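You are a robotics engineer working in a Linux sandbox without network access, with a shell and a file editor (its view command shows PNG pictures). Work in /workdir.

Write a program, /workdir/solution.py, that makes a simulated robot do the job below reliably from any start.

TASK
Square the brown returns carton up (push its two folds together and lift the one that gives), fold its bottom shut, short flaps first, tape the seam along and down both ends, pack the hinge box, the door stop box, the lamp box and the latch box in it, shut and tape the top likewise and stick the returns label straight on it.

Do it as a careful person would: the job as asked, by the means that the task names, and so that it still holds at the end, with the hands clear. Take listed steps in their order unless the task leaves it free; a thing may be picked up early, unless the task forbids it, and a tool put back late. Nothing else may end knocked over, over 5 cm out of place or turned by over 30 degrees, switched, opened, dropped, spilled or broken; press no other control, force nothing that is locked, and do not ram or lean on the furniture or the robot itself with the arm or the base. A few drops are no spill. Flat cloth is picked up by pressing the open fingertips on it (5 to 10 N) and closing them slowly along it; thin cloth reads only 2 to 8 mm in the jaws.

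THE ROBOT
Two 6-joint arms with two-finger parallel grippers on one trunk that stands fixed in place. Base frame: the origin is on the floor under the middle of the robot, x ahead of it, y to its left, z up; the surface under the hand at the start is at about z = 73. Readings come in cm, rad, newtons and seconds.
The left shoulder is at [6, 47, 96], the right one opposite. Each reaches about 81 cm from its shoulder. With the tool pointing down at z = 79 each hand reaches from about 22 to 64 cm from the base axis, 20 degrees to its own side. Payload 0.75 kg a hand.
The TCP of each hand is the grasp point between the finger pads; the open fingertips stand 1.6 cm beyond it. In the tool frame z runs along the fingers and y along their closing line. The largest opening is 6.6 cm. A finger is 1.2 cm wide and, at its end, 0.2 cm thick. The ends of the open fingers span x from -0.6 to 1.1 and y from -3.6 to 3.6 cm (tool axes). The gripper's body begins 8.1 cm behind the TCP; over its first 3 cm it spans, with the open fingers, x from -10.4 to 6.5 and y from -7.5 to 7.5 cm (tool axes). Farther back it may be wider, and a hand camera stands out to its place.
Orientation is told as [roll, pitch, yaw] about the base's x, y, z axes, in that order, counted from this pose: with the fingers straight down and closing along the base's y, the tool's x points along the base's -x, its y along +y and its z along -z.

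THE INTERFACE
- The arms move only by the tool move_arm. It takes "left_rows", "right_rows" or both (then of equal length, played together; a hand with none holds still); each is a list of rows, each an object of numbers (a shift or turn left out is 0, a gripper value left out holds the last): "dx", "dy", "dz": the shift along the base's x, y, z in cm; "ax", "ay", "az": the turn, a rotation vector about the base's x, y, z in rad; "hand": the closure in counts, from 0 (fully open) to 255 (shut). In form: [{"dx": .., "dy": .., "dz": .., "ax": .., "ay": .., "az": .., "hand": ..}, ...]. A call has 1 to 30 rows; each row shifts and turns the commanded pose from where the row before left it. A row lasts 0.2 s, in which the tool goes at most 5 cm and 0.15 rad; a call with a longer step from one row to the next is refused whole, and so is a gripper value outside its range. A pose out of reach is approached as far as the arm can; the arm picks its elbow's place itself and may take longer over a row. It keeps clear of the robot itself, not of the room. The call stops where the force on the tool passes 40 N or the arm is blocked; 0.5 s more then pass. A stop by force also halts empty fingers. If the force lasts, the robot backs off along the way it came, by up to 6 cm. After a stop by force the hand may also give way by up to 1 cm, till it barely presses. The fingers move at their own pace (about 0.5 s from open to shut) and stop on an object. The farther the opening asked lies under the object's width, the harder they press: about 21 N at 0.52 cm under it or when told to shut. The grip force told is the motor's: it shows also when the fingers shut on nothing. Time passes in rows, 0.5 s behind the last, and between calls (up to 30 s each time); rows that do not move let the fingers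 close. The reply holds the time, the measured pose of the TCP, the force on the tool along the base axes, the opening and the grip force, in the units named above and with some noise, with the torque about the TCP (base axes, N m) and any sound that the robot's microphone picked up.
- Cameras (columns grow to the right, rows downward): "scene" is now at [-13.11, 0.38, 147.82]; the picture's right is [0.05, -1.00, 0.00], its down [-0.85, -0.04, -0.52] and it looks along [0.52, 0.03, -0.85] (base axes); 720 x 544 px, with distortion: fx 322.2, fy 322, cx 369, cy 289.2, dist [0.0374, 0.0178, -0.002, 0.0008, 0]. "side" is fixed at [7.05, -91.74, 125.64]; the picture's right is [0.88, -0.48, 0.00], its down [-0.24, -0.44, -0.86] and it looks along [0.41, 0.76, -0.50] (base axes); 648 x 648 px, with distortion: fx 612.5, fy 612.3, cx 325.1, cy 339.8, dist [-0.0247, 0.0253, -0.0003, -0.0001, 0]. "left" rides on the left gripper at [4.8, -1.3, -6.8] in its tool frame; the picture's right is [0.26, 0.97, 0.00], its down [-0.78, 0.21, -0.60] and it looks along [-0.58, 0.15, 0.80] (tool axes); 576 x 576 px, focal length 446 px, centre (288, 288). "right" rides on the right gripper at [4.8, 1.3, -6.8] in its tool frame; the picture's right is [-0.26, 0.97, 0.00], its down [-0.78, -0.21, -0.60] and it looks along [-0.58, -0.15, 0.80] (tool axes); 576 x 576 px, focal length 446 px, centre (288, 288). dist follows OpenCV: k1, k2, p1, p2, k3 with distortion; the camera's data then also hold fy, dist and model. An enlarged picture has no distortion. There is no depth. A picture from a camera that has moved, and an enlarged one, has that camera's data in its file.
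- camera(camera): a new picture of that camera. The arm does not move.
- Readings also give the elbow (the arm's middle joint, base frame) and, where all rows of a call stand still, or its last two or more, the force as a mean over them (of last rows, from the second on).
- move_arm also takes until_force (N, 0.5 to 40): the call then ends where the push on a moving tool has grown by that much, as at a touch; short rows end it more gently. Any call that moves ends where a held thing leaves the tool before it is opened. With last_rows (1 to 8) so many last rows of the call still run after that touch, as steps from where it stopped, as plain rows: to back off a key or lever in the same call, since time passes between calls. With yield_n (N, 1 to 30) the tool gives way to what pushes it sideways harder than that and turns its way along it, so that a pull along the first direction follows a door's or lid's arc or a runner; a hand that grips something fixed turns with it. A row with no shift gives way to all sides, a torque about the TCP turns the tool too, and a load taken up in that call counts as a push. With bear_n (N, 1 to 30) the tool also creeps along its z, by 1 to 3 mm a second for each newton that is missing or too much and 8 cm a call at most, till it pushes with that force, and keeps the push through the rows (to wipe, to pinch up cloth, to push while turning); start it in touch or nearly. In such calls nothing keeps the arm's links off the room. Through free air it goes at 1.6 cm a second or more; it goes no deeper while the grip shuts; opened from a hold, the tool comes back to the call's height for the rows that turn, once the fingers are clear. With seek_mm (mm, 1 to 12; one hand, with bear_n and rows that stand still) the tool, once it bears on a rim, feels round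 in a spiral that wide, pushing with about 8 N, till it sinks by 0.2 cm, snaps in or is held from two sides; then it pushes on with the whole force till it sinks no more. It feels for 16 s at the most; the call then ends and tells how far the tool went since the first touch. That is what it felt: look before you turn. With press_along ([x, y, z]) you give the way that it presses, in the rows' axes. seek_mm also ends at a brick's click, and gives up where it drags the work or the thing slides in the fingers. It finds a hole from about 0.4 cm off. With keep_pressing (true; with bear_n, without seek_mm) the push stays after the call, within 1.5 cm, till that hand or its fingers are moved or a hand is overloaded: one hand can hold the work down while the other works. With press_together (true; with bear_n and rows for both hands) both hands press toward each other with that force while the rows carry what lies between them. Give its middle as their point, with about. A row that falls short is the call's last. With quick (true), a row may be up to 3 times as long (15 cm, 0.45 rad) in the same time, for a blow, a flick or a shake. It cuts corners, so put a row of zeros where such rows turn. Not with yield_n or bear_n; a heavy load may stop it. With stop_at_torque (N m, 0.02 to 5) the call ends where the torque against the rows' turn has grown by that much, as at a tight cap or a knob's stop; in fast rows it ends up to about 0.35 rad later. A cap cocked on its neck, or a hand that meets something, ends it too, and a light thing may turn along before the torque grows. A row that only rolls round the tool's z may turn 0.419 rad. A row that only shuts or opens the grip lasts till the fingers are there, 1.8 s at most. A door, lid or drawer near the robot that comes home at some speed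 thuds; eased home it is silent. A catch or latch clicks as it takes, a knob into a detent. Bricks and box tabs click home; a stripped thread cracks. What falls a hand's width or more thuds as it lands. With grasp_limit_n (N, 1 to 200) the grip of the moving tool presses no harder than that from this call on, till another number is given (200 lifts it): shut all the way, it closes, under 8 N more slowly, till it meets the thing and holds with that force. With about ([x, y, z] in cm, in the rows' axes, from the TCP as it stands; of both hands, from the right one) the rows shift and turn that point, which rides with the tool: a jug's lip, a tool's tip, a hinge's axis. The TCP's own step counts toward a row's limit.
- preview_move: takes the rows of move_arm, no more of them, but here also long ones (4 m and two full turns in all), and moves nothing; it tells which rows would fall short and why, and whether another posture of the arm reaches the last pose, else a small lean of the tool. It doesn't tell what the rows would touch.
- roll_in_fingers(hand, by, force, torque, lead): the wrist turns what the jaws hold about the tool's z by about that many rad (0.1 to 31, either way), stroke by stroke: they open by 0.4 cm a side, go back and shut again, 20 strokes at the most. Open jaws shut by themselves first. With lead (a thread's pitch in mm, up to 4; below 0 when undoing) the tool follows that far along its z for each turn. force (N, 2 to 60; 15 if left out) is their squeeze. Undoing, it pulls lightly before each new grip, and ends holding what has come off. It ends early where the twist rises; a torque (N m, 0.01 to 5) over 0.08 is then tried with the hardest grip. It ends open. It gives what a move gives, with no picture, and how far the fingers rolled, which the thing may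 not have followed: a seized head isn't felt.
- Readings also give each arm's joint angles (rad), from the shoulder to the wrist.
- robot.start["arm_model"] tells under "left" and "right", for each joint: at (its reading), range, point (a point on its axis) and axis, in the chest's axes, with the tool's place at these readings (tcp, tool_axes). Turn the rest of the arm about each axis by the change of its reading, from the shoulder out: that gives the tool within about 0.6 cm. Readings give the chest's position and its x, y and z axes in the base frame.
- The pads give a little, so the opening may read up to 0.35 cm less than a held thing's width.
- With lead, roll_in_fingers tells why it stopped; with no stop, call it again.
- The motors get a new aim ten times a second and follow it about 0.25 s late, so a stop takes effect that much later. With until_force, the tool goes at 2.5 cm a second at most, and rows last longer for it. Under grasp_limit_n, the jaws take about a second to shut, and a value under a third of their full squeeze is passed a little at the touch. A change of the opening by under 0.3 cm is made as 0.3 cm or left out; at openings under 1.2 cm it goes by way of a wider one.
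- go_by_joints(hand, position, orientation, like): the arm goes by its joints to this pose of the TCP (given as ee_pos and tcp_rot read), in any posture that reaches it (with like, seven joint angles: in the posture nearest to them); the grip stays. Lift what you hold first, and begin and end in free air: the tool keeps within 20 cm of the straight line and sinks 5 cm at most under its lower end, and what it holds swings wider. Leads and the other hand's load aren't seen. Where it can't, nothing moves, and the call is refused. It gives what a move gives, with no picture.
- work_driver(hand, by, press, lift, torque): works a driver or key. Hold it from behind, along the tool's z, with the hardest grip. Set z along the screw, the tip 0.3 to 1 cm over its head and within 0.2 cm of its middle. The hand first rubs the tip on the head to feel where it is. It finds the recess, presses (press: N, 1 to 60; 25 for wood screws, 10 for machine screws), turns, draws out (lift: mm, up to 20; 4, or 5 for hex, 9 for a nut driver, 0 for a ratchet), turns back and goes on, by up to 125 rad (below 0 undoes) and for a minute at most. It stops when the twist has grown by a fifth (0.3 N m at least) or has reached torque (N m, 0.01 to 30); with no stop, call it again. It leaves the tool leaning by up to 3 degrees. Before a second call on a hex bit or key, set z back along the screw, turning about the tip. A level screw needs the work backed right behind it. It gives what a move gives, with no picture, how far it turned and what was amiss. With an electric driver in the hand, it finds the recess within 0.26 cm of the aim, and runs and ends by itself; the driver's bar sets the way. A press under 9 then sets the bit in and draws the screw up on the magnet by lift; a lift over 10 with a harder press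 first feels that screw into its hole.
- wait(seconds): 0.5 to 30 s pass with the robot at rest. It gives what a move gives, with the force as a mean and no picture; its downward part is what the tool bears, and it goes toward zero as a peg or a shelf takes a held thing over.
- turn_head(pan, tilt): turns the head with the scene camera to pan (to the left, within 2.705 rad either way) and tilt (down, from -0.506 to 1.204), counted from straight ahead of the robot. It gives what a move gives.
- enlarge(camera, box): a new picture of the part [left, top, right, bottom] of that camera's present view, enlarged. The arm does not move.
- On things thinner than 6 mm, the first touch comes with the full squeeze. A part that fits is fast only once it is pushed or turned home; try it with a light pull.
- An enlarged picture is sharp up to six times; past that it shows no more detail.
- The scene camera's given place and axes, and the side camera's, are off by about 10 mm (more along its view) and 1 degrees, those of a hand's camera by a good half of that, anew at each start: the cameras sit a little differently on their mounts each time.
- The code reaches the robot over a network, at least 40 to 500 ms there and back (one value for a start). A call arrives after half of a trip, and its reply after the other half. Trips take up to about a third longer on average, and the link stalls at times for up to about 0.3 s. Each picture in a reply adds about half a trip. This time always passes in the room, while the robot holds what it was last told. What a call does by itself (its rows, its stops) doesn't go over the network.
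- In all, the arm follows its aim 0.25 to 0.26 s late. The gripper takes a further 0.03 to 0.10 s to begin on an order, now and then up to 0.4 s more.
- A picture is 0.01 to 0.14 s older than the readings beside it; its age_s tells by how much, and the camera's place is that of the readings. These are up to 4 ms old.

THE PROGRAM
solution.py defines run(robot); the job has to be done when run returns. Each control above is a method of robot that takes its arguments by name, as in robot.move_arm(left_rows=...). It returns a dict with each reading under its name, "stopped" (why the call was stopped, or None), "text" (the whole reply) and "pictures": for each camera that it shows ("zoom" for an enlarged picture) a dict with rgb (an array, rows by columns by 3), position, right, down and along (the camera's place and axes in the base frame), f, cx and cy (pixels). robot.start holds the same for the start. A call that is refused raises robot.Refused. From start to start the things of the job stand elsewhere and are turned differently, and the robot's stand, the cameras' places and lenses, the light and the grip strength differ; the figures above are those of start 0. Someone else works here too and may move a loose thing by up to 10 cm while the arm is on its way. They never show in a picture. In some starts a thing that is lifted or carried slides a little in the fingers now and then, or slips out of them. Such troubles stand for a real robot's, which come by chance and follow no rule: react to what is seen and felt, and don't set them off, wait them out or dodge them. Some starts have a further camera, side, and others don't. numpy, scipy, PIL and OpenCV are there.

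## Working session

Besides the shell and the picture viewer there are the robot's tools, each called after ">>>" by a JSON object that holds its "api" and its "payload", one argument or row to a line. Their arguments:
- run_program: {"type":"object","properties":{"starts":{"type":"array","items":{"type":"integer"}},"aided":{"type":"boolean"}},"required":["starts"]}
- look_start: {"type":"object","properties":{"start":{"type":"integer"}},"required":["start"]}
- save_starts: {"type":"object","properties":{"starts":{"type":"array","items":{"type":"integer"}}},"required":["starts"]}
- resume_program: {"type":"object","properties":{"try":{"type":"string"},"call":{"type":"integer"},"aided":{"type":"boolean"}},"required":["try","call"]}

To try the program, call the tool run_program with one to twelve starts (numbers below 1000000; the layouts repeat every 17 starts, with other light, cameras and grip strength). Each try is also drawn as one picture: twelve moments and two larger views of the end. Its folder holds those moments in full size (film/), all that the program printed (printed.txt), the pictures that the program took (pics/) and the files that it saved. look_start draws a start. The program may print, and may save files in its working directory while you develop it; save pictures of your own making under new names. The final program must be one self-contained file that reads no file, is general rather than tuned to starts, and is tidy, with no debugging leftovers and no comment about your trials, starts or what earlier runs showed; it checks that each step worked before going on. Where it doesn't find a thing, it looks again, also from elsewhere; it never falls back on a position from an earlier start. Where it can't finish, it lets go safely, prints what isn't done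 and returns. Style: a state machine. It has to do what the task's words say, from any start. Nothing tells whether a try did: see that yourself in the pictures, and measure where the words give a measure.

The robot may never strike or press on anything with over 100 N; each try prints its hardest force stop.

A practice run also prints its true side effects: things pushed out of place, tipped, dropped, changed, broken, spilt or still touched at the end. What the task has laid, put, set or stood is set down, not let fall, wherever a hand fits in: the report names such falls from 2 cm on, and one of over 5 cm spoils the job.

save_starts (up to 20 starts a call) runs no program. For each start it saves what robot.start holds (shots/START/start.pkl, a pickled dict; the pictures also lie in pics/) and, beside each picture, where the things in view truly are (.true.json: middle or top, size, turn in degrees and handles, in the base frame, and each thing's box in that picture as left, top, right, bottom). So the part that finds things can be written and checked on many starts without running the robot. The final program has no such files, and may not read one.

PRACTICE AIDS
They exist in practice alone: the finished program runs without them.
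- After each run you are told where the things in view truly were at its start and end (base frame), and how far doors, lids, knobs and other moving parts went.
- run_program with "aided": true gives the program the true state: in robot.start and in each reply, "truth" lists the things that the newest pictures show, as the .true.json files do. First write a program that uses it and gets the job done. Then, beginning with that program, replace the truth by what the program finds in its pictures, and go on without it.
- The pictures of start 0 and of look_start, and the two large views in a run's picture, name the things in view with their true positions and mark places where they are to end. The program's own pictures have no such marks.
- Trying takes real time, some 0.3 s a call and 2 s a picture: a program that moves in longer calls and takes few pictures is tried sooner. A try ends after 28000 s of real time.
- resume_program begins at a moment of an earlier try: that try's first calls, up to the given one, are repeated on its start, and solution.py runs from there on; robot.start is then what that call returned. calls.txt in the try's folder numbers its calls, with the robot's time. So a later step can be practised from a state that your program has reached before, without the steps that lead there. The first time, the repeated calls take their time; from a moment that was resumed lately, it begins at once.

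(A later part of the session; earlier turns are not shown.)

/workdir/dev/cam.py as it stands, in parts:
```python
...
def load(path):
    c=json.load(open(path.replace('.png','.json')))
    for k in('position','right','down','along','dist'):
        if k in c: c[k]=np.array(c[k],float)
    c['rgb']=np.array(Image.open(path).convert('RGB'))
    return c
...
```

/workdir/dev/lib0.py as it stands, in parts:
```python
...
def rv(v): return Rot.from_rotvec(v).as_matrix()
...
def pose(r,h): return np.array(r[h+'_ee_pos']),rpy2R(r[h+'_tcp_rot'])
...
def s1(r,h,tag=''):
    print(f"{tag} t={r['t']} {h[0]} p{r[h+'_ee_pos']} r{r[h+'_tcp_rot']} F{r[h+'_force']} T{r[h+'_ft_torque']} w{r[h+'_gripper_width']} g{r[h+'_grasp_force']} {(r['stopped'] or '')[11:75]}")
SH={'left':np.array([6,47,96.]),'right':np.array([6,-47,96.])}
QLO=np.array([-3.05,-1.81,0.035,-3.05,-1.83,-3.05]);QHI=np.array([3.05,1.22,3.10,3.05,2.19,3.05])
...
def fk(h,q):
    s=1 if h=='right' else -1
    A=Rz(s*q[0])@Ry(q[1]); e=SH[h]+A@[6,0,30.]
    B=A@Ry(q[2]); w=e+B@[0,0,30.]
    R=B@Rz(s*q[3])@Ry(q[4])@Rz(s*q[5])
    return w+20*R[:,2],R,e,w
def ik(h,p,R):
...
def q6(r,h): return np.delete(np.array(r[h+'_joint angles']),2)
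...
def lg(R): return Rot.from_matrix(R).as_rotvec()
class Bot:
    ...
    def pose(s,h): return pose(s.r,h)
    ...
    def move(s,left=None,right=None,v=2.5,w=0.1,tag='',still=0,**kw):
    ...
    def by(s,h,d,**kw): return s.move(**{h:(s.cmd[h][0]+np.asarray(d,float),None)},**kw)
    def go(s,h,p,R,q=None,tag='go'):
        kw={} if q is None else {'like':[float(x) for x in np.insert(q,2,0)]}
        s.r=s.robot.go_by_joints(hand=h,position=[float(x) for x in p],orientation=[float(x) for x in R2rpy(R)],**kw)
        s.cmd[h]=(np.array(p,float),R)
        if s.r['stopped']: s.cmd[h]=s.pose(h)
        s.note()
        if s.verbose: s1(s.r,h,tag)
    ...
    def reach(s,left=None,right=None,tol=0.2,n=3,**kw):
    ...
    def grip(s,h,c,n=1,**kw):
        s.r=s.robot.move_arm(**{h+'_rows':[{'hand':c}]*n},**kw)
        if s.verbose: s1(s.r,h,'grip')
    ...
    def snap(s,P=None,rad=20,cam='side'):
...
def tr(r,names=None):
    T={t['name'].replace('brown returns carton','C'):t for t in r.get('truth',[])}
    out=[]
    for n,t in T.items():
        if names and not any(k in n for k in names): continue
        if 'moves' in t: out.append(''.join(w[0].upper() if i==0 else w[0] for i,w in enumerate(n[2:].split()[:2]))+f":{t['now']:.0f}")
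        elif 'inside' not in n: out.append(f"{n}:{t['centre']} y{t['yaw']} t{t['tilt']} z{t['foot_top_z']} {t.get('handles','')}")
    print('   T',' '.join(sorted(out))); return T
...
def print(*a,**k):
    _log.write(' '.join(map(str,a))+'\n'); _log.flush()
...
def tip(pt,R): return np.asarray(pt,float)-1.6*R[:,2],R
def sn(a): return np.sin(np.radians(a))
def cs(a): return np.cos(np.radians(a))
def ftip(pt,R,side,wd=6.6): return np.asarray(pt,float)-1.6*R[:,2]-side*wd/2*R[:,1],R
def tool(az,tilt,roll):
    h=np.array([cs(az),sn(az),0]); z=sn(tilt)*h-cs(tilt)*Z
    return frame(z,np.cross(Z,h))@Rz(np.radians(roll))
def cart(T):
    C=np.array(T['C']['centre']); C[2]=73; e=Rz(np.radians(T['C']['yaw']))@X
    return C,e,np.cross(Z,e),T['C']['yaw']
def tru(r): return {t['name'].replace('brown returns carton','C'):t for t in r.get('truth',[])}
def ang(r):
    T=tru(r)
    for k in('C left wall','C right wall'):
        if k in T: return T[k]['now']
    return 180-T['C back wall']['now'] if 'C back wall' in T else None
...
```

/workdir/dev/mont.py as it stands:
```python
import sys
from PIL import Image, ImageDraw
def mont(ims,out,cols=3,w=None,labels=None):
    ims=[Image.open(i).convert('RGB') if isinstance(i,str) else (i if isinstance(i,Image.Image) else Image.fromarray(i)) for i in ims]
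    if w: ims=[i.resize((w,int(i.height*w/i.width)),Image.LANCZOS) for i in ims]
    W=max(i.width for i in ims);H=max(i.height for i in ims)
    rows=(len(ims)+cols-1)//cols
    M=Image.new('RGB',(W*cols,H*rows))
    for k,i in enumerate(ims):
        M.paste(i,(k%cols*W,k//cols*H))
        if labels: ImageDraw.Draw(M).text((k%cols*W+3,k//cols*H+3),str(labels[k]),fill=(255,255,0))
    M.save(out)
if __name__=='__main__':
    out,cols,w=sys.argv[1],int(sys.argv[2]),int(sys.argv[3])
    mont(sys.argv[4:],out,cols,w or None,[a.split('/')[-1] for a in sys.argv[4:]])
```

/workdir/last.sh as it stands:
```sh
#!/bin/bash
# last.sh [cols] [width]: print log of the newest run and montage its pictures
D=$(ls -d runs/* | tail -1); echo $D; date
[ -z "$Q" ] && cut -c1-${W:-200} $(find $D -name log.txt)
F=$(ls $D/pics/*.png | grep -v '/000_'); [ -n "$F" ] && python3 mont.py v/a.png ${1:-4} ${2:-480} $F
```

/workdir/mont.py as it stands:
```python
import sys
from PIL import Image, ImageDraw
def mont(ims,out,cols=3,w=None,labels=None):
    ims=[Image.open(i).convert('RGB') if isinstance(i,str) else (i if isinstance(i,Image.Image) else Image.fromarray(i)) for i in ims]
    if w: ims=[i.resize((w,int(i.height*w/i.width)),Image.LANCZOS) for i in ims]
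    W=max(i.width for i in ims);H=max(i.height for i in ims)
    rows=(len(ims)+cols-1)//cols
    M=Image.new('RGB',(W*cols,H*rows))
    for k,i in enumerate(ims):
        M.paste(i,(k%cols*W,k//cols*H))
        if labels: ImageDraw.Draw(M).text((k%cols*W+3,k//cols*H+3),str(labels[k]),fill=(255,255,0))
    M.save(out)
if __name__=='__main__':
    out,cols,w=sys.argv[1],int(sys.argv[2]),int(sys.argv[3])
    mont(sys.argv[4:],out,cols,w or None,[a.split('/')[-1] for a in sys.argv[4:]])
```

```bash
cd /workdir && cat > dev/e1.py <<'EOF'
def run(robot):
    b=Bot(robot); b.verbose=False
    C,e,n,az=cart(tru(robot.start)); L=C-12*e; A=C+12*e
    RL=tool(az,22,180); RR=tool(az+180,6,180)
    b.grip('left',255)
    b.go('left',*tip(L-2*e+12*Z,RL)); b.go('right',*tip(A+19*e+12*Z,RR))
    b.reach(left=tip(L-1.2*e+2*Z,RL),right=tip(A+18.6*e+2*Z,RR))
    b.move(left=(b.cmd['left'][0]-2.8*Z,None),right=(b.cmd['right'][0]-1.5*Z,None),v=0.5)
    def rep(tag):
        F=np.array([e,n,Z]); T=tru(b.r); (pl,Rl),(pr,Rr)=b.pose('left'),b.pose('right')
        print(tag,'th',ang(b.r),'L',F@(pl+1.6*Rl[:,2]-L),F@b.r['left_force'],'R',F@(pr+1.6*Rr[:,2]-A-17*e),F@b.r['right_force'],'t %.0f %.0f'%(np.degrees(np.arccos(-Rl[2,2])),np.degrees(np.arccos(-Rr[2,2]))),(b.r['stopped'] or '')[:40])
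    rep('down')
    b.by('right',-3*e,v=0.4); rep('push')
    for i in range(6):
        b.move(right=(b.cmd['right'][0]-0.8*e+(74.95-b.pose('right')[0][2])*0.7*Z,None),left=(b.cmd['left'][0]+0.3*e,None),v=0.3); rep('push')
        if np.array(b.r['right_force'])@e>22 or ang(b.r)>5: break
    b.snap(A+17*e+1*Z,4,'scene'); b.snap(L+1*Z,4,'scene')
    p0=b.cmd['right'][0]+0.9*b.cmd['right'][1][:,2]
    for t in(10,14,18,22,26,20,14,8):
        if ang(b.r)>5: break
        R=tool(az+180,t,180); b.move(right=(p0-0.9*R[:,2]+0.03*(t-6)*Z,R),w=0.02); rep('rock')
    p0=b.cmd['right'][0]
    arc=lambda a:(p0-17*(1-cs(a))*e+17*sn(a)*Z,None)
    for a in(4,8,14):
        b.move(right=arc(a),v=0.3); rep('lift')
EOF
cat dev/lib0.py dev/e1.py > solution.py
```

```text
(no output)
```

>>> {"api": "run_program", "payload": {
  "starts": [14],
  "aided": true
}}

```text
start 14: the program ran to its end; ended at 33 s after 26 calls; force stops 0; side effects: returns carton right is still touched; returns carton back is still touched; returns carton left is still touched; returns label is still touched; picture: runs/017_start14/film.png
truly, at the start (base frame, cm): brown returns carton middle [42.0, -11.8, 73.2], turned -90.0 degrees; hinge box middle [32.9, 24.1, 74.9], turned -95.0 degrees; brown returns carton inside top [37.5, -11.8, 81.8], turned -90.0 degrees; door stop box middle [31.9, 13.9, 75.4], turned -95.0 degrees; lamp box middle [40.7, 23.3, 76.3], turned -95.0 degrees; latch box middle [39.9, 13.1, 75.1], turned -95.0 degrees; returns label middle [51.9, 15.7, 80.5], turned -90.0 degrees; brown returns carton left bottom flap middle [33.0, -8.3, 73.9], turned to 0.0 degrees (shut 90.0, open 0.0); brown returns carton front bottom flap middle [32.6, -11.8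, 73.2], turned to 0.0 degrees (shut 90.0, open 0.0); brown returns carton left wall middle [42.0, -8.3, 73.9], turned to 2.0 degrees (shut 90.0, open 0.0); brown returns carton back bottom flap middle [32.6, -28.8, 74.2], turned to 0.0 degrees (shut 90.0, open 0.0); brown returns carton back wall middle [42.0, -28.8, 74.2], turned to 178.0 degrees (shut 90.0, open 0.0); brown returns carton left top flap middle [51.0, -8.3, 73.9], turned to 0.0 degrees (shut 90.0, open 0.0); brown returns carton front top flap middle [51.4, -11.8, 73.2], turned to 0.0 degrees (shut 90.0, open 0.0); brown returns carton right bottom flap middle [33.0, -32.3, 73.5], turned to -0.0 degrees (shut 90.0, open 0.0); spares tray middle [36.4, 18.5, 73.6], turned -95.0 degrees
truly, at the end (base frame, cm): brown returns carton middle [43.6, -10.6, 74.2], turned -94.0 degrees; hinge box middle [32.9, 24.1, 74.9], turned -95.0 degrees; brown returns carton inside top [39.2, -9.6, 82.8], turned -94.0 degrees; door stop box middle [31.9, 13.9, 75.4], turned -95.0 degrees; lamp box middle [40.7, 23.3, 76.3], turned -95.0 degrees; latch box middle [39.9, 13.1, 75.1], turned -95.0 degrees; returns label middle [51.9, 15.7, 80.6], turned -90.0 degrees; brown returns carton right wall middle [42.2, -31.0, 76.2], turned to 2.0 degrees (shut 90.0, open 0.0); brown returns carton left wall middle [43.9, -7.1, 74.5], turned to 2.0 degrees (shut 90.0, open 0.0); brown returns carton back wall middle [42.5, -27.4, 76.5], turned to 178.0 degrees (shut 90.0, open 0.0); brown returns carton right bottom flap middle [33.3, -30.4, 76.2], turned to -0.0 degrees (shut 90.0, open 0.0); brown returns carton left bottom flap middle [34.9, -6.5, 74.5], turned to 0.0 degrees (shut 90.0, open 0.0); brown returns carton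 right top flap middle [51.2, -31.6, 76.2], turned to -0.0 degrees (shut 90.0, open 0.0); brown returns carton left top flap middle [52.8, -7.7, 74.5], turned to 0.0 degrees (shut 90.0, open 0.0); blue tape gun middle [43.5, -55.8, 75.9], turned 10.0 degrees; brown returns carton back bottom flap middle [33.1, -26.8, 76.5], turned to 0.0 degrees (shut 90.0, open 0.0)
truly, parts that move: brown returns carton left bottom flap turns from 90 (shut) to 0 (open) degrees: 0 at the start, 0 to 0 on the way, 0 at the end; brown returns carton front bottom flap turns from 90 (shut) to 0 (open) degrees: 0 at the start, 0 to 0 on the way, 0 at the end; brown returns carton left wall turns from 90 (shut) to 0 (open) degrees: 2 at the start, 2 to 2 on the way, 2 at the end; brown returns carton back bottom flap turns from 90 (shut) to 0 (open) degrees: 0 at the start, 0 to 0 on the way, 0 at the end; brown returns carton back wall turns from 90 (shut) to 0 (open) degrees: 178 at the start, 178 to 178 on the way, 178 at the end; brown returns carton left top flap turns from 90 (shut) to 0 (open) degrees: 0 at the start, 0 to 0 on the way, 0 at the end; brown returns carton front top flap turns from 90 (shut) to 0 (open) degrees: 0 at the start, 0 to 0 on the way, 0 at the end; brown returns carton right bottom flap turns from 90 (shut) to 0 (open) degrees: -0 at the start, -0 to -0 on the way, -0 at the end
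```

```bash
cd /workdir && ./last.sh 2 600
```

```text
runs/017_start14
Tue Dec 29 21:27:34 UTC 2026
down th 2.0 L [-1.11  0.07 -0.1 ] [-8.4 -6.6  7.8] R [ 1.69 -0.1   0.33] [-0.1  1.7  1.6] t 21 6 
push th 2.0 L [-1.37  0.54 -0.09] [-9.9 -5.7  7.6] R [ 0.7  -0.41  0.23] [12.3 -6.4  8.5] t 21 5 
push th 2.0 L [-1.67  1.14 -0.09] [-16.3  -8.6  11.5] R [ 0.31 -0.56  0.23] [15.  -6.8  8.3] t 21 5 
push th 2.0 L [-1.75  1.49 -0.1 ] [-19.2  -9.3  12.8] R [ 0.22 -0.63  0.2 ] [18.6 -9.1  9. ] t 21 5 
push th 2.0 L [-2.02  2.02 -0.08] [-21.8  -9.5  13.1] R [-0.07 -0.51  0.19] [20.4 -9.3  6.7] t 20 5 
push th 2.0 L [-2.05  2.12 -0.11] [-23.1  -9.9  15. ] R [-0.1  -0.48  0.17] [ 26.5 -11.4   7.1] t 20 4 
rock th 2.0 L [-2.17  2.24 -0.09] [-24.9 -12.3  15.7] R [-0.23 -0.27  0.22] [25.2 -2.4  2.5] t 20 7 
rock th 2.0 L [-2.25  2.28 -0.09] [-24.4 -12.3  17.2] R [-0.35  0.04  0.34] [24.7 -1.3  1. ] t 20 12 
rock th 2.0 L [-2.27  2.31 -0.09] [-24.2 -12.1  16.4] R [-0.35  0.15  0.56] [26.4 -1.6  1.6] t 20 15 
rock th 2.0 L [-2.29  2.36 -0.08] [-23.9 -12.1  15.8] R [-0.37  0.37  0.82] [24.8 -1.7  3.2] t 20 19 
rock th 2.0 L [-2.31  2.39 -0.08] [-24.1 -11.9  17.2] R [-0.39  0.41  0.79] [25.7 -2.4  2.4] t 20 23 
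rock th 2.0 L [-2.31  2.4  -0.07] [-22.9 -11.6  16.8] R [-0.38 -0.    0.2 ] [24.8 -0.  -4.1] t 20 18 
rock th 2.0 L [-2.3   2.41 -0.08] [-21.2  -9.9  15.8] R [-0.4  -0.11  0.09] [22.8 -2.7  1.9] t 20 12 
rock th 2.0 L [-2.29  2.41 -0.08] [-21.6 -10.3  15.8] R [-0.33 -0.11  0.13] [23.6 -2.9  5.2] t 20 7 
lift th 2.0 L [-2.29  2.43 -0.08] [-21.5 -11.3  17.2] R [-0.39 -0.33  0.71] [22.1  2.4 -5.8] t 20 6 
lift th 2.0 L [-2.3   2.44 -0.08] [-21.9 -11.3  16.6] R [-0.44 -0.36  1.84] [22.8  2.  -4.9] t 20 6 
lift th 2.0 L [-2.3   2.44 -0.08] [-21.7 -11.   17. ] R [-0.55 -0.55  3.47] [21.8 -2.8 -4.1] t 20 6 
```

View /workdir/v/a.png

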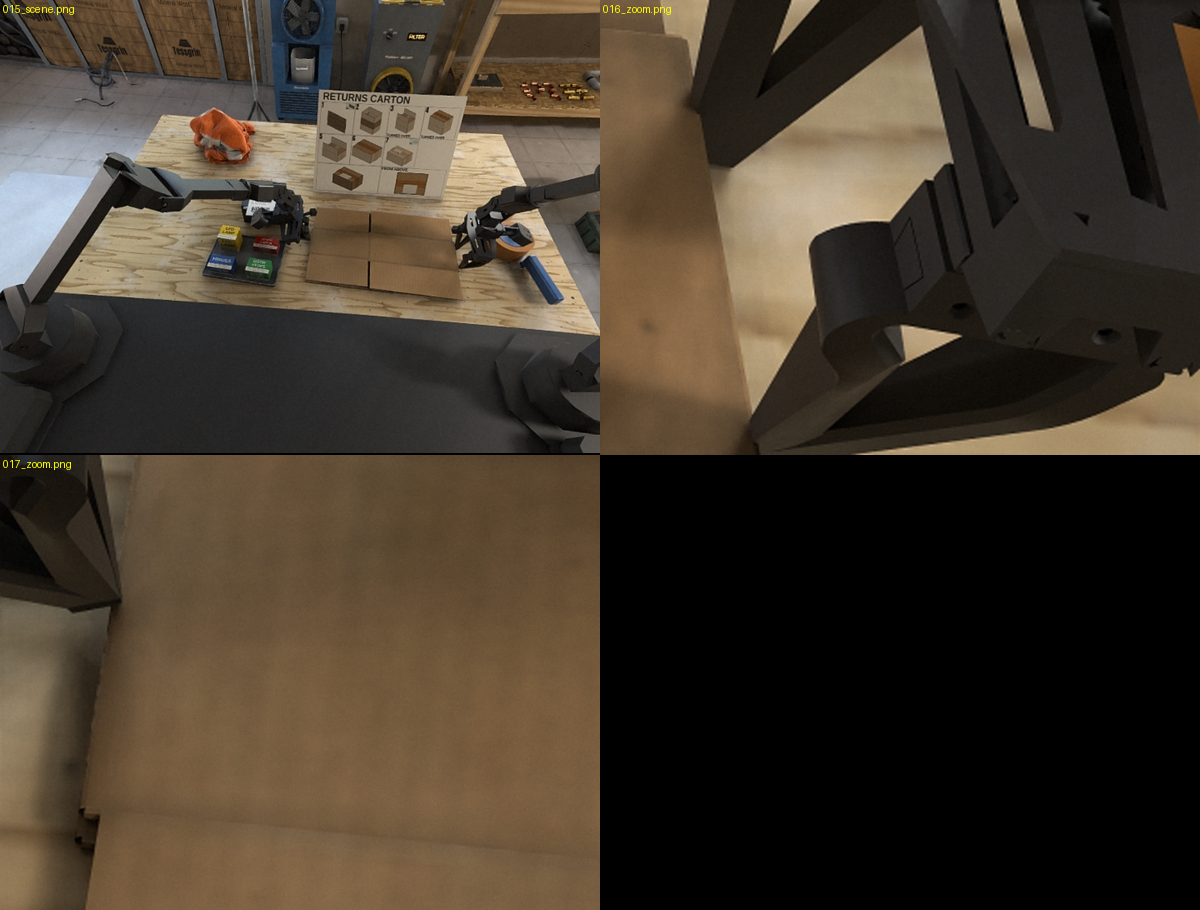

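```bash
cd /workdir && cat > dev/fit.py <<'EOF'
from geo import *
import pickle,glob
def jac(h,q):
    p,R,_,_=fk(h,q); J=np.zeros((6,6))
    for i in range(6):
        d=q.copy(); d[i]+=1e-5; p1,R1,_,_=fk(h,d); J[:3,i]=(p1-p)/1e-5/100; J[3:,i]=lg(R1@R.T)/1e-5
    return J
D={h:[] for h in SH}
for f in ['runs/010_start0','runs/015_start15','runs/016_start14','runs/016_start15','runs/017_start14']:
    fh=open('/workdir/'+f+'/hist.pkl','rb'); prev=None
    while 1:
        try: cmd,r=pickle.load(fh)
        except EOFError: break
        if r['stopped'] or 'short' in str(r.get('text','')): break
        for h in SH:
            q=q6(r,h); s=ik(h,*cmd[h]); s0=ik(h,*pose(r,h))
            if s and s0 and prev is not None:
                qc=min(s,key=lambda x:abs(x-q).max()); qm=min(s0,key=lambda x:abs(x-q).max())
                tau=jac(h,q).T@np.r_[r[h+'_force'],r[h+'_ft_torque']]
                D[h].append(np.r_[qc-qm,tau,q-q6(prev,h),q-qm,np.linalg.norm(r[h+'_force'])])
        prev=r
for h in SH:
    A=np.array(D[h]); print(h,len(A),'q-ik',abs(A[:,18:24]).mean(0)*1000)
    for i in range(6):
        c=np.polyfit(A[:,i],A[:,6+i],1); res=A[:,6+i]-np.polyval(c,A[:,i])
        m=(abs(A[:,12+i])>0.03)&(A[:,24]<13)
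        print(i,'K %.1f off %.2f res %.2f  range %.3f'%(-c[0],c[1],res.std(),A[:,i].std()),' lag(mrad) +:',np.round(A[m&(A[:,12+i]>0),i]*1000).astype(int)[:12],'-:',np.round(A[m&(A[:,12+i]<0),i]*1000).astype(int)[:12])
EOF
python3 dev/fit.py
```

```text
left 72 q-ik [0.49 2.2  2.24 1.32 1.27 1.64]
0 K 88.3 off 0.34 res 0.36  range 0.021  lag(mrad) +: [] -: []
1 K 296.0 off -2.89 res 0.94  range 0.008  lag(mrad) +: [  1  -8 -10 -14  -7] -: []
2 K 149.3 off -0.47 res 0.90  range 0.005  lag(mrad) +: [] -: [-29 -24 -11 -12]
3 K 54.6 off 0.14 res 0.21  range 0.008  lag(mrad) +: [15  6 11] -: []
4 K 58.4 off 1.45 res 0.56  range 0.010  lag(mrad) +: [ 5  4 -2] -: [  4  -5 -11  -5  -6]
5 K 27.7 off -0.02 res 0.14  range 0.009  lag(mrad) +: [] -: [ -9 -17  -3 -13]
right 72 q-ik [0.61 2.14 1.85 1.41 0.9  2.05]
0 K 78.3 off 0.08 res 0.38  range 0.039  lag(mrad) +: [59 45 40 50] -: [-1 -7 -2 -4 -1 -3]
1 K 124.0 off -2.04 res 1.24  range 0.012  lag(mrad) +: [ -7 -13  -8 -10  -7   1  -3   1  -4] -: [-17  -8 -29 -23 -27 -26]
2 K 211.1 off -1.44 res 0.83  range 0.008  lag(mrad) +: [ 0  4 -2  2 -1 -1  4  1  4  2] -: [-17]
3 K 56.9 off -0.18 res 0.46  range 0.021  lag(mrad) +: [5 5 2 4 4 5 2 4 3 4] -: [20]
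4 K 95.7 off -0.03 res 0.85  range 0.010  lag(mrad) +: [11  1  2 10  3] -: [-3 -3 -4  0  1  0  6  0 -3 -8 -9 -4]
5 K 20.9 off -0.05 res 0.21  range 0.013  lag(mrad) +: [ 4 11  3 11 10 16  3  9  4] -: [ -1 -10  -5  -9  -9  -4]
```

```bash
cd /workdir && cat > dev/e1.py <<'EOF'
def run(robot):
    b=Bot(robot); b.verbose=False
    C,e,n,az=cart(tru(robot.start)); L=C-12*e; A=C+12*e
    RL=tool(az,28,90); RR=tool(az+180,9,180)
    b.grip('left',255)
    b.go('left',*tip(L-2*e+12*Z,RL)); b.go('right',*tip(A+19*e+12*Z,RR))
    b.reach(left=tip(L-0.9*e+2*Z,RL),right=tip(A+18.6*e+2*Z,RR))
    b.move(left=(b.cmd['left'][0]-2.8*Z,None),right=(b.cmd['right'][0]-1.5*Z,None),v=0.5)
    def rep(tag):
        F=np.array([e,n,Z]); T=tru(b.r); (pl,Rl),(pr,Rr)=b.pose('left'),b.pose('right')
        print(tag,'th',ang(b.r),'L',F@(pl+1.6*Rl[:,2]-L),F@b.r['left_force'],'R',F@(pr+1.6*Rr[:,2]-A-17*e),F@b.r['right_force'],'t %.0f %.0f'%(np.degrees(np.arccos(-Rl[2,2])),np.degrees(np.arccos(-Rr[2,2]))),(b.r['stopped'] or '')[:40])
    rep('down'); pl=b.pose('left')[0]
    b.by('right',-3*e,v=0.4); rep('push')
    for i in range(6):
        b.move(right=(b.cmd['right'][0]-0.8*e+(74.95-b.pose('right')[0][2])*0.7*Z,None),left=(b.cmd['left'][0]+(pl-b.pose('left')[0])*[1,1,0],None),v=0.3); rep('push')
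        if np.array(b.r['right_force'])@e>22 or ang(b.r)>5: break
    b.snap(L+1*Z,4,'side')
    p0=b.cmd['right'][0]
    arc=lambda a:(p0-17*(1-cs(a))*e+17*sn(a)*Z,None)
    for a in(3,6,10,14):
        b.move(right=arc(a),v=0.3); rep('lift')
    b.snap(L+1*Z,4,'side')
EOF
cat dev/lib0.py dev/e1.py > solution.py
```

```text
(no output)
```

>>> {"api": "run_program", "payload": {
  "starts": [14],
  "aided": true
}}

```text
start 14: the program ran to its end; ended at 24 s after 18 calls; force stops 0; side effects: returns carton is still touched; returns carton right is still touched; returns carton left is still touched; picture: runs/018_start14/film.png
truly, at the start (base frame, cm): brown returns carton middle [42.0, -11.8, 73.2], turned -90.0 degrees; hinge box middle [32.9, 24.1, 74.9], turned -95.0 degrees; brown returns carton inside top [37.5, -11.8, 81.8], turned -90.0 degrees; door stop box middle [31.9, 13.9, 75.4], turned -95.0 degrees; lamp box middle [40.7, 23.3, 76.3], turned -95.0 degrees; latch box middle [39.9, 13.1, 75.1], turned -95.0 degrees; returns label middle [51.9, 15.7, 80.5], turned -90.0 degrees; brown returns carton left bottom flap middle [33.0, -8.3, 73.9], turned to 0.0 degrees (shut 90.0, open 0.0); brown returns carton front bottom flap middle [32.6, -11.8, 73.2], turned to 0.0 degrees (shut 90.0, open 0.0); brown returns carton left wall middle [42.0, -8.3, 73.9], turned to 2.0 degrees (shut 90.0, open 0.0); brown returns carton back bottom flap middle [32.6, -28.8, 74.2], turned to 0.0 degrees (shut 90.0, open 0.0); brown returns carton back wall middle [42.0, -28.8, 74.2], turned to 178.0 degrees (shut 90.0, open 0.0); brown returns carton left top flap middle [51.0, -8.3, 73.9], turned to 0.0 degrees (shut 90.0, open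 0.0); brown returns carton front top flap middle [51.4, -11.8, 73.2], turned to 0.0 degrees (shut 90.0, open 0.0); brown returns carton right bottom flap middle [33.0, -32.3, 73.5], turned to -0.0 degrees (shut 90.0, open 0.0); spares tray middle [36.4, 18.5, 73.6], turned -95.0 degrees
truly, at the end (base frame, cm): brown returns carton middle [42.9, -10.2, 73.2], turned -93.0 degrees; hinge box middle [32.9, 24.1, 74.9], turned -95.0 degrees; brown returns carton inside top [38.5, -9.9, 81.9], turned -93.0 degrees; door stop box middle [31.9, 13.9, 75.4], turned -95.0 degrees; lamp box middle [40.7, 23.3, 76.3], turned -95.0 degrees; latch box middle [39.9, 13.1, 75.1], turned -95.0 degrees; returns label middle [51.9, 15.7, 80.5], turned -90.0 degrees; brown returns carton left wall middle [43.2, -6.4, 75.8], turned to 14.9 degrees (shut 90.0, open 0.0); brown returns carton right wall middle [41.8, -30.4, 75.4], turned to 14.9 degrees (shut 90.0, open 0.0); brown returns carton left bottom flap middle [34.2, -5.8, 75.9], turned to 0.0 degrees (shut 90.0, open 0.0); brown returns carton left top flap middle [52.1, -6.9, 75.7], turned to -0.2 degrees (shut 90.0, open 0.0); brown returns carton right top flap middle [50.7, -30.9, 75.4], turned to 0.4 degrees (shut 90.0, open 0.0); brown returns carton back wall middle [42.0, -26.6, 78.0], turned to 165.1 degrees (shut 90.0, open 0.0); brown returns carton right bottom flap middle [32.8, -29.9, 75.5], turned to -0.0 degrees (shut 90.0, open 0.0); brown returns carton front bottom flap middle [33.6, -9.6, 73.3], turned to 0.0 degrees (shut 90.0, open 0.0); brown returns carton back top flap middle [51.4, -27.1, 77.9], turned to 0.0 degrees (shut 90.0, open 0.0)
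truly, parts that move: brown returns carton left bottom flap turns from 90 (shut) to 0 (open) degrees: 0 at the start, 0 to 0 on the way, 0 at the end; brown returns carton front bottom flap turns from 90 (shut) to 0 (open) degrees: 0 at the start, 0 to 0 on the way, 0 at the end; brown returns carton left wall turns from 90 (shut) to 0 (open) degrees: 2 at the start, 2 to 14.9 on the way, 14.9 at the end; brown returns carton back bottom flap turns from 90 (shut) to 0 (open) degrees: 0 at the start, 0 to 0 on the way, 0 at the end; brown returns carton back wall turns from 90 (shut) to 0 (open) degrees: 178 at the start, 165.1 to 178 on the way, 165.1 at the end; brown returns carton left top flap turns from 90 (shut) to 0 (open) degrees: 0 at the start, -0.2 to 0 on the way, -0.2 at the end; brown returns carton front top flap turns from 90 (shut) to 0 (open) degrees: 0 at the start, 0 to 0 on the way, 0 at the end; brown returns carton right bottom flap turns from 90 (shut) to 0 (open) degrees: -0 at the start, -0 to -0 on the way, -0 at the end
```

```bash
cd /workdir && ./last.sh 2 450
```

```text
runs/018_start14
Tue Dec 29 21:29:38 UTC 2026
down th 2.0 L [-0.88  0.02 -0.39] [-10.   -7.6   9.8] R [ 1.68 -0.09  0.37] [0.2 0.7 3.3] t 27 9 
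push th 2.0 L [-0.97  0.24 -0.36] [-9.1 -6.6  8.3] R [ 0.26 -0.25  0.09] [ 9.4 -2.3  4.7] t 27 8 
push th 2.0 L [-1.07  0.39 -0.37] [-8.7 -3.6  9. ] R [ 0.16 -0.24  0.11] [12.6 -4.9  3.2] t 27 8 
push th 2.0 L [-1.15  0.57 -0.37] [-4.9  2.9  8.9] R [ 0.09 -0.27  0.13] [16.  -4.7  3.3] t 27 8 
push th 2.0 L [-1.37  0.88 -0.37] [-9.4  3.1 10.8] R [-0.19 -0.45  0.15] [20.  -6.4  1.9] t 27 8 
push th 2.0 L [-1.7   1.13 -0.36] [-11.4   4.3   9.1] R [-0.63 -0.56  0.16] [21.  -6.4 -0.7] t 27 7 
push th 2.0 L [-1.88  1.24 -0.41] [-14.3   5.4  10.8] R [-0.8  -0.65  0.18] [24.5 -6.8  0. ] t 27 7 
lift th 3.3 L [-1.89  1.24 -0.41] [-15.    4.5  11. ] R [-0.82 -0.76  0.6 ] [24.3 -3.1 -4.3] t 27 7 
lift th 6.7 L [-1.89  1.24 -0.41] [-14.7   4.7  11.5] R [-0.91 -0.75  1.5 ] [22.9 -3.9 -3.6] t 27 7 
lift th 10.9 L [-1.89  1.24 -0.41] [-13.7   5.7  11.1] R [-1.09 -0.69  2.75] [23.9 -4.5 -3.1] t 27 7 
lift th 14.9 L [-1.88  1.24 -0.41] [-15.3   4.5  10.8] R [-1.31 -0.61  3.87] [23.6 -4.4 -0.9] t 27 7 
```

View /workdir/v/a.png

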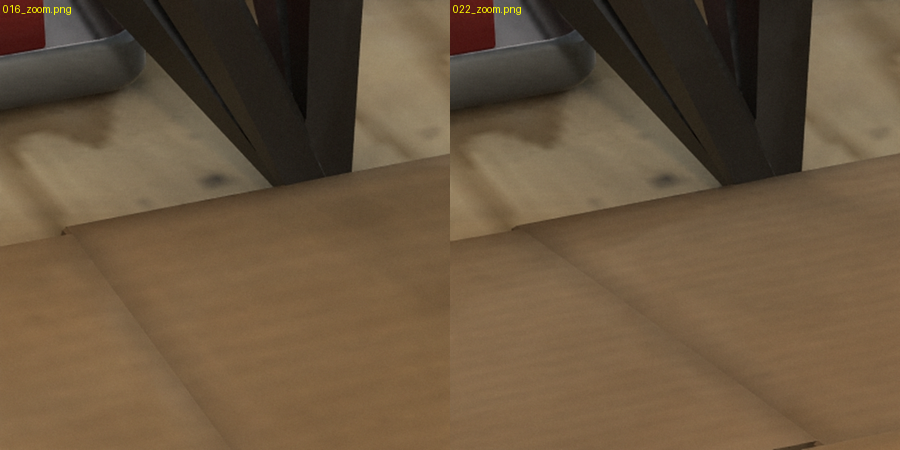

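```bash
cd /workdir
cat >> dev/lib0.py <<'EOF'
def follow(h,q,poses):
    "smallest distance to a joint limit along the path from posture q; None where it cannot be followed"
    m=9; p,R=fk(h,q)[:2]
    for p1,R1 in poses:
        a=lg(R1@R.T); n=int(max(np.linalg.norm(p1-p)/1.5,np.linalg.norm(a)/0.05))+1
        for f in np.arange(1,n+1)/n:
            s=ik(h,p+(p1-p)*f,rv(a*f)@R)
            if not s: return None
            q1=min(s,key=lambda x:abs(x-q).max())
            if abs(q1-q).max()>0.9: return None
            q=q1; m=min(m,(q-QLO).min(),(QHI-q).min())
        p,R=p1,R1
    return m
def gop(b,h,poses,tag='gop'):
    c=[(follow(h,q,poses[1:]),i,q) for i,q in enumerate(ik(h,*poses[0]))]
    print(tag,h,[(m if m is None else round(m,2),q) for m,i,q in c])
    c=[x for x in c if x[0] is not None]
    b.go(h,*poses[0],q=max(c)[2],tag=tag)
EOF
cat > dev/e1.py <<'EOF'
def run(robot):
    b=Bot(robot); b.verbose=False; b.snap()
    C,e,n,az=cart(tru(robot.camera(camera='scene')))
    p0=b.cmd['right'][0]
    arc=lambda a:(p0+17*(cs(a)-cs(15))*e+17*(sn(a)-sn(15))*Z+min(1,(a-15)/25)*3.5*e,None)
    b.move(right=[arc(a) for a in np.linspace(15,66,9)[1:]],v=1); s1(b.r,'right'); tr(b.snap(C+8*e,30),['wall'])
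    b.move(right=[(arc(a)[0]+(66-a)/20*e,None) for a in np.linspace(66,12,8)[1:]],v=1.5)
    b.move(left=(b.pose('left')[0]-8*e-6*n+22*Z,None),right=(b.cmd['right'][0]+3*e+20*Z,None))
    b.snap(); T=tr(robot.camera(camera='scene'),['C']); C,e,n,az=cart(T)
    b.verbose=True
    R=tool(az+90,56,90); E=C+8.5*e-13.55*n
    lo=lambda pt:ftip(pt,R,-np.sign(R[2,1]))
    p2=np.array([42,-22,101.])
    def up(p1,f): return p1+(p2-p1)*[f,f,np.sin(f*1.3)/np.sin(1.3)],tool(az+90,56*(1-f)+8*f,90)
    gop(b,'right',[lo(E-1*n+14*Z),lo(E+2.5*n+1.8*Z)]+[up(lo(E+2.5*n+1.8*Z)[0],f) for f in(.33,.66,1)])
    b.reach(right=lo(E-1.5*n+3*Z)); b.reach(right=lo(E+2.5*n+1.8*Z),v=1)
    tr(b.snap(E+5*Z,16),['C'])
    b.by('right',1.2*Z); b.grip('right',255)
    tr(b.snap(E+5*Z,16),['C'])
    p1=b.cmd['right'][0]
    for f in(0.33,0.66,1):
        b.move(right=up(p1,f),v=1.5,w=0.06); tr(b.snap(C+14*Z,28),['C'])
EOF
cat dev/lib0.py dev/e1.py > solution.py; tail -2 runs/018_start14/calls.txt
```

```text
17 24.1 s move_arm
18 24.1 s enlarge
```

>>> {"api": "resume_program", "payload": {
  "try": "018_start14",
  "call": 17,
  "aided": true
}}

```text
start 14: the program crashed; ended at 34 s after 9 calls; force stops 0; side effects: none; picture: runs/019_start14/film.png
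truly, at the start (base frame, cm): brown returns carton middle [42.0, -11.8, 73.2], turned -90.0 degrees; hinge box middle [32.9, 24.1, 74.9], turned -95.0 degrees; brown returns carton inside top [37.5, -11.8, 81.8], turned -90.0 degrees; door stop box middle [31.9, 13.9, 75.4], turned -95.0 degrees; lamp box middle [40.7, 23.3, 76.3], turned -95.0 degrees; latch box middle [39.9, 13.1, 75.1], turned -95.0 degrees; returns label middle [51.9, 15.7, 80.5], turned -90.0 degrees; brown returns carton left bottom flap middle [33.0, -8.3, 73.9], turned to 0.0 degrees (shut 90.0, open 0.0); brown returns carton front bottom flap middle [32.6, -11.8, 73.2], turned to 0.0 degrees (shut 90.0, open 0.0); brown returns carton left wall middle [42.0, -8.3, 73.9], turned to 2.0 degrees (shut 90.0, open 0.0); brown returns carton back bottom flap middle [32.6, -28.8, 74.2], turned to 0.0 degrees (shut 90.0, open 0.0); brown returns carton back wall middle [42.0, -28.8, 74.2], turned to 178.0 degrees (shut 90.0, open 0.0); brown returns carton left top flap middle [51.0, -8.3, 73.9], turned to 0.0 degrees (shut 90.0, open 0.0); brown returns carton front top flap middle [51.4, -11.8, 73.2], turned to 0.0 degrees (shut 90.0, open 0.0); brown returns carton right bottom flap middle [33.0, -32.3, 73.5], turned to -0.0 degrees (shut 90.0, open 0.0); spares tray middle [36.4, 18.5, 73.6], turned -95.0 degrees
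truly, at the end (base frame, cm): brown returns carton middle [37.5, -10.7, 73.2], turned -88.0 degrees; hinge box middle [32.9, 24.1, 74.9], turned -95.0 degrees; brown returns carton inside top [33.0, -10.9, 81.8], turned -88.0 degrees; door stop box middle [31.9, 13.9, 75.4], turned -95.0 degrees; lamp box middle [40.7, 23.3, 76.3], turned -95.0 degrees; latch box middle [39.9, 13.1, 75.1], turned -95.0 degrees; returns label middle [51.9, 15.7, 80.5], turned -90.0 degrees; brown returns carton left bottom flap middle [28.3, -7.2, 75.8], turned to 0.3 degrees (shut 90.0, open 0.0); brown returns carton left wall middle [37.3, -6.9, 75.8], turned to 15.2 degrees (shut 90.0, open 0.0); brown returns carton back wall middle [38.1, -27.1, 78.0], turned to 164.8 degrees (shut 90.0, open 0.0); brown returns carton right wall middle [38.3, -30.9, 75.4], turned to 15.2 degrees (shut 90.0, open 0.0); brown returns carton back top flap middle [47.5, -26.7, 78.0], turned to -0.0 degrees (shut 90.0, open 0.0); brown returns carton right top flap middle [47.3, -30.6, 75.4], turned to 0.4 degrees (shut 90.0, open 0.0); spares tray middle [36.4, 18.5, 73.6], turned -95.0 degrees; brown returns carton back bottom flap middle [28.8, -27.5, 78.0], turned to 0.1 degrees (shut 90.0, open 0.0); blue tape gun middle [43.5, -55.8, 75.9], turned 10.0 degrees
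truly, parts that move: brown returns carton left bottom flap turns from 90 (shut) to 0 (open) degrees: 0 at the start, 0 to 0.3 on the way, 0.3 at the end; brown returns carton front bottom flap turns from 90 (shut) to 0 (open) degrees: 0 at the start, 0 to 0 on the way, 0 at the end; brown returns carton left wall turns from 90 (shut) to 0 (open) degrees: 2 at the start, 2 to 71.2 on the way, 15.2 at the end; brown returns carton back bottom flap turns from 90 (shut) to 0 (open) degrees: 0 at the start, 0 to 0.1 on the way, 0.1 at the end; brown returns carton back wall turns from 90 (shut) to 0 (open) degrees: 178 at the start, 108.8 to 178 on the way, 164.8 at the end; brown returns carton left top flap turns from 90 (shut) to 0 (open) degrees: 0 at the start, -0.2 to 0 on the way, -0.2 at the end; brown returns carton front top flap turns from 90 (shut) to 0 (open) degrees: 0 at the start, 0 to 0.6 on the way, 0.6 at the end; brown returns carton right bottom flap turns from 90 (shut) to 0 (open) degrees: -0 at the start, -0 to -0 on the way, -0 at the end
Traceback (most recent call last):
  File "solution.py", line 200, in run
    gop(b,'right',[lo(E-1*n+14*Z),lo(E+2.5*n+1.8*Z)]+[up(lo(E+2.5*n+1.8*Z)[0],f) for f in(.33,.66,1)])
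    ~~~^^^^^^^^^^^^^^^^^^^^^^^^^^^^^^^^^^^^^^^^^^^^^^^^^^^^^^^^^^^^^^^^^^^^^^^^^^^^^^^^^^^^^^^^^^^^^^^
  File "solution.py", line 185, in gop
    b.go(h,*poses[0],q=max(c)[2],tag=tag)
                       ~~~^^^
ValueError: max() iterable argument is empty
```

```bash
cd /workdir && sed -i 's#grep -v ./000_.#grep "${G:-zoom}"#' last.sh && W=170 ./last.sh 4 400
```

```text
runs/019_start14
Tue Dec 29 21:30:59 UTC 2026
 t=28.2 r p[42.02, -30.0, 90.25] r[-0.024, 0.145, -1.585] F[-4.3, -4.8, -1.5] T[0.08, -0.08, -0.05] w6.59 g0.2 
   T Bw:109 Lw:71 Rw:71
   T Bb:0 Bt:-0 Bw:165 C:[37.5, -10.7, 73.2] y-88.0 t0 z[73.0, 73.3]  Lb:0 Lw:15 Rt:0 Rw:15
gop right [(None, array([ 1.53,  0.08,  2.4 , -1.23,  1.07, -2.35])), (None, array([ 1.53,  0.08,  2.4 ,  1.91, -1.07,  0.79]))]
```

View /workdir/v/a.png

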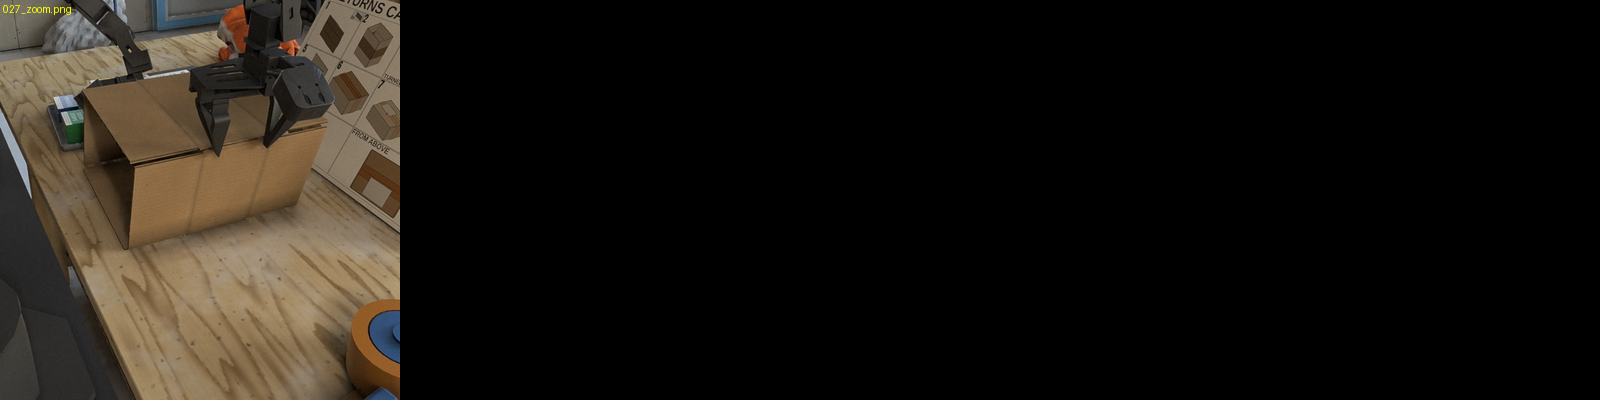

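```bash
cd /workdir && python3 - <<'EOF'
s=open('dev/e1.py').read()
s=s.replace("b.move(right=[arc(a) for a in np.linspace(15,66,9)[1:]],v=1)","pl=b.cmd['left'][0]; b.move(right=[arc(a) for a in np.linspace(15,66,9)[1:]],left=[(pl+min(1,i/4)*(2.6*n-1.5*e),None) for i in range(1,9)],v=1)")
s=s.replace("R=tool(az+90,56,90)","R=tool(az+90,56,-90)").replace("8*f,90)","8*f,-90)").replace("b.pose('left')[0]-8*e-6*n+22*Z","b.pose('left')[0]-12*e-4*n+22*Z")
open('dev/e1.py','w').write(s)
EOF
cat dev/lib0.py dev/e1.py > solution.py
```

```text
(no output)
```

>>> {"api": "resume_program", "payload": {
  "try": "018_start14",
  "call": 17,
  "aided": true
}}

```text
start 14: the program ran to its end; ended at 59 s after 28 calls; force stops 0; side effects: none; picture: runs/020_start14/film.png
truly, at the start (base frame, cm): brown returns carton middle [42.0, -11.8, 73.2], turned -90.0 degrees; hinge box middle [32.9, 24.1, 74.9], turned -95.0 degrees; brown returns carton inside top [37.5, -11.8, 81.8], turned -90.0 degrees; door stop box middle [31.9, 13.9, 75.4], turned -95.0 degrees; lamp box middle [40.7, 23.3, 76.3], turned -95.0 degrees; latch box middle [39.9, 13.1, 75.1], turned -95.0 degrees; returns label middle [51.9, 15.7, 80.5], turned -90.0 degrees; brown returns carton left bottom flap middle [33.0, -8.3, 73.9], turned to 0.0 degrees (shut 90.0, open 0.0); brown returns carton front bottom flap middle [32.6, -11.8, 73.2], turned to 0.0 degrees (shut 90.0, open 0.0); brown returns carton left wall middle [42.0, -8.3, 73.9], turned to 2.0 degrees (shut 90.0, open 0.0); brown returns carton back bottom flap middle [32.6, -28.8, 74.2], turned to 0.0 degrees (shut 90.0, open 0.0); brown returns carton back wall middle [42.0, -28.8, 74.2], turned to 178.0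 degrees (shut 90.0, open 0.0); brown returns carton left top flap middle [51.0, -8.3, 73.9], turned to 0.0 degrees (shut 90.0, open 0.0); brown returns carton front top flap middle [51.4, -11.8, 73.2], turned to 0.0 degrees (shut 90.0, open 0.0); brown returns carton right bottom flap middle [33.0, -32.3, 73.5], turned to -0.0 degrees (shut 90.0, open 0.0); spares tray middle [36.4, 18.5, 73.6], turned -95.0 degrees
truly, at the end (base frame, cm): brown returns carton middle [40.8, -9.6, 73.2], turned -92.0 degrees; hinge box middle [32.9, 24.1, 74.9], turned -95.0 degrees; brown returns carton inside top [36.3, -9.4, 81.8], turned -92.0 degrees; door stop box middle [31.9, 13.9, 75.4], turned -95.0 degrees; lamp box middle [40.7, 23.3, 76.3], turned -95.0 degrees; latch box middle [39.9, 13.1, 75.1], turned -95.0 degrees; returns label middle [51.9, 15.7, 80.5], turned -90.0 degrees; spares tray middle [36.4, 18.5, 73.6], turned -95.0 degrees; brown returns carton left bottom flap middle [31.9, -5.7, 74.3], turned to 0.1 degrees (shut 90.0, open 0.0); label feeder middle [54.5, 15.7, 76.7], turned -90.0 degrees; brown returns carton left wall middle [40.9, -6.0, 74.3], turned to 5.0 degrees (shut 90.0, open 0.0); brown returns carton front bottom flap middle [31.4, -9.3, 73.2], turned to 0.4 degrees (shut 90.0, open 0.0); brown returns carton left top flap middle [49.9, -6.3, 74.3], turned to -0.2 degrees (shut 90.0, open 0.0); brown returns carton front top flap middle [50.1, -9.9, 73.2], turned to 0.5 degrees (shut 90.0, open 0.0); brown returns carton back bottom flap middle [30.8, -26.2, 75.0], turned to 0.1 degrees (shut 90.0, open 0.0); brown returns carton back wall middle [40.2, -26.5, 75.0], turned to 175.0 degrees (shut 90.0, open 0.0)
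truly, parts that move: brown returns carton left bottom flap turns from 90 (shut) to 0 (open) degrees: 0 at the start, 0 to 0.1 on the way, 0.1 at the end; brown returns carton front bottom flap turns from 90 (shut) to 0 (open) degrees: 0 at the start, 0 to 0.9 on the way, 0.4 at the end; brown returns carton left wall turns from 90 (shut) to 0 (open) degrees: 2 at the start, 2 to 69.9 on the way, 5 at the end; brown returns carton back bottom flap turns from 90 (shut) to 0 (open) degrees: 0 at the start, 0 to 0.1 on the way, 0.1 at the end; brown returns carton back wall turns from 90 (shut) to 0 (open) degrees: 178 at the start, 110.1 to 178 on the way, 175 at the end; brown returns carton left top flap turns from 90 (shut) to 0 (open) degrees: 0 at the start, -0.2 to 0 on the way, -0.2 at the end; brown returns carton front top flap turns from 90 (shut) to 0 (open) degrees: 0 at the start, 0 to 0.6 on the way, 0.5 at the end; brown returns carton right bottom flap turns from 90 (shut) to 0 (open) degrees: -0 at the start, -0 to -0 on the way, -0 at the end
```

```bash
cd /workdir && W=170 ./last.sh 3 400
```

```text
runs/020_start14
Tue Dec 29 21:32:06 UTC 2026
 t=28.2 r p[42.0, -30.0, 90.11] r[-0.028, 0.142, -1.587] F[-2.8, -4.4, -2.1] T[0.07, -0.1, -0.04] w6.59 g0.2 
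   T Bw:110 Lw:70 Rw:70
   T Bb:0 Bt:0 Bw:164 C:[40.8, -9.6, 73.2] y-92.0 t0 z[73.0, 73.3]  Lb:0 Lw:16 Rb:-0 Rt:0 Rw:16
gop right [(np.float64(0.65), array([ 1.44,  0.16,  2.27, -1.22,  1.07,  0.75])), (None, array([ 1.44,  0.16,  2.27,  1.92, -1.07, -2.4 ]))]
gop t=37.0 r p[26.52, -17.75, 90.45] r[-0.97, -0.002, 1.522] F[0.4, 1.1, 1.7] T[0.02, 0.02, -0.13] w6.59 g0.1 
 reach2 [ 0.3  -0.19  6.07] t=40.4 r p[26.28, -17.78, 85.7] r[-0.972, 0.007, 1.529] F[0.6, 1.4, 2.3] T[-0.08, -0.02, -0.03] w6.59 g0.0 
 reach2 [ 0.15 -0.18  0.54] t=48.6 r p[30.13, -17.91, 78.97] r[-0.97, 0.019, 1.527] F[0.0, -4.5, 3.7] T[-0.03, -0.03, -0.04] w6.59 g0.0 
   T Bb:0 Bt:0 Bw:175 C:[40.8, -9.6, 73.2] y-92.0 t0 z[73.0, 73.4]  Fb:0 Ft:0 Lb:0 Lw:5 Rb:-0 Rw:5
 t=49.5 r p[30.1, -17.92, 79.38] r[-0.965, 0.028, 1.527] F[0.6, -0.8, -5.9] T[0.07, 0.0, 0.0] w6.59 g0.0 
grip t=50.6 r p[30.1, -17.88, 79.45] r[-0.967, 0.028, 1.529] F[0.6, 0.3, -3.8] T[0.03, 0.12, 0.0] w0.0 g25.7 
   T Bb:0 Bt:0 Bw:175 C:[40.8, -9.6, 73.2] y-92.0 t0 z[73.0, 73.3]  Fb:0 Ft:0 Lb:0 Lw:5 Rb:-0 Rw:5
 t=54.3 r p[34.17, -19.26, 98.95] r[-0.682, 0.033, 1.536] F[0.4, -0.1, -4.9] T[0.06, -0.04, -0.01] w0.0 g26.3 
   T Bb:0 Bw:175 C:[40.8, -9.6, 73.2] y-92.0 t0 z[73.0, 73.3]  Fb:0 Lb:0 Lw:5 Rb:-0 Rw:5
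 t=57.3 r p[38.7, -20.85, 115.73] r[-0.41, 0.012, 1.534] F[-5.6, -5.5, -5.4] T[0.03, -0.07, -0.04] w0.0 g26.0 
   T Bb:0 Bw:175 C:[40.8, -9.6, 73.2] y-92.0 t0 z[73.0, 73.3]  Fb:0 Ft:0 Lb:0 Lt:-0 Lw:5
 t=59.0 r p[41.64, -21.71, 121.88] r[-0.241, 0.016, 1.538] F[-3.1, -2.1, -2.1] T[0.04, -0.03, -0.05] w0.0 g25.3 
    ! ['right hand out of reach, approached as far as the arm can: row 5 (row 5: joint 5 at its end (1 is at the shoulder); short by 0.5 cm and 0.017 rad)']
   T Bb:0 Bw:175 C:[40.8, -9.6, 73.2] y-92.0 t0 z[73.0, 73.3]  Fb:0 Ft:0 Lb:0 Lt:-0 Lw:5
```

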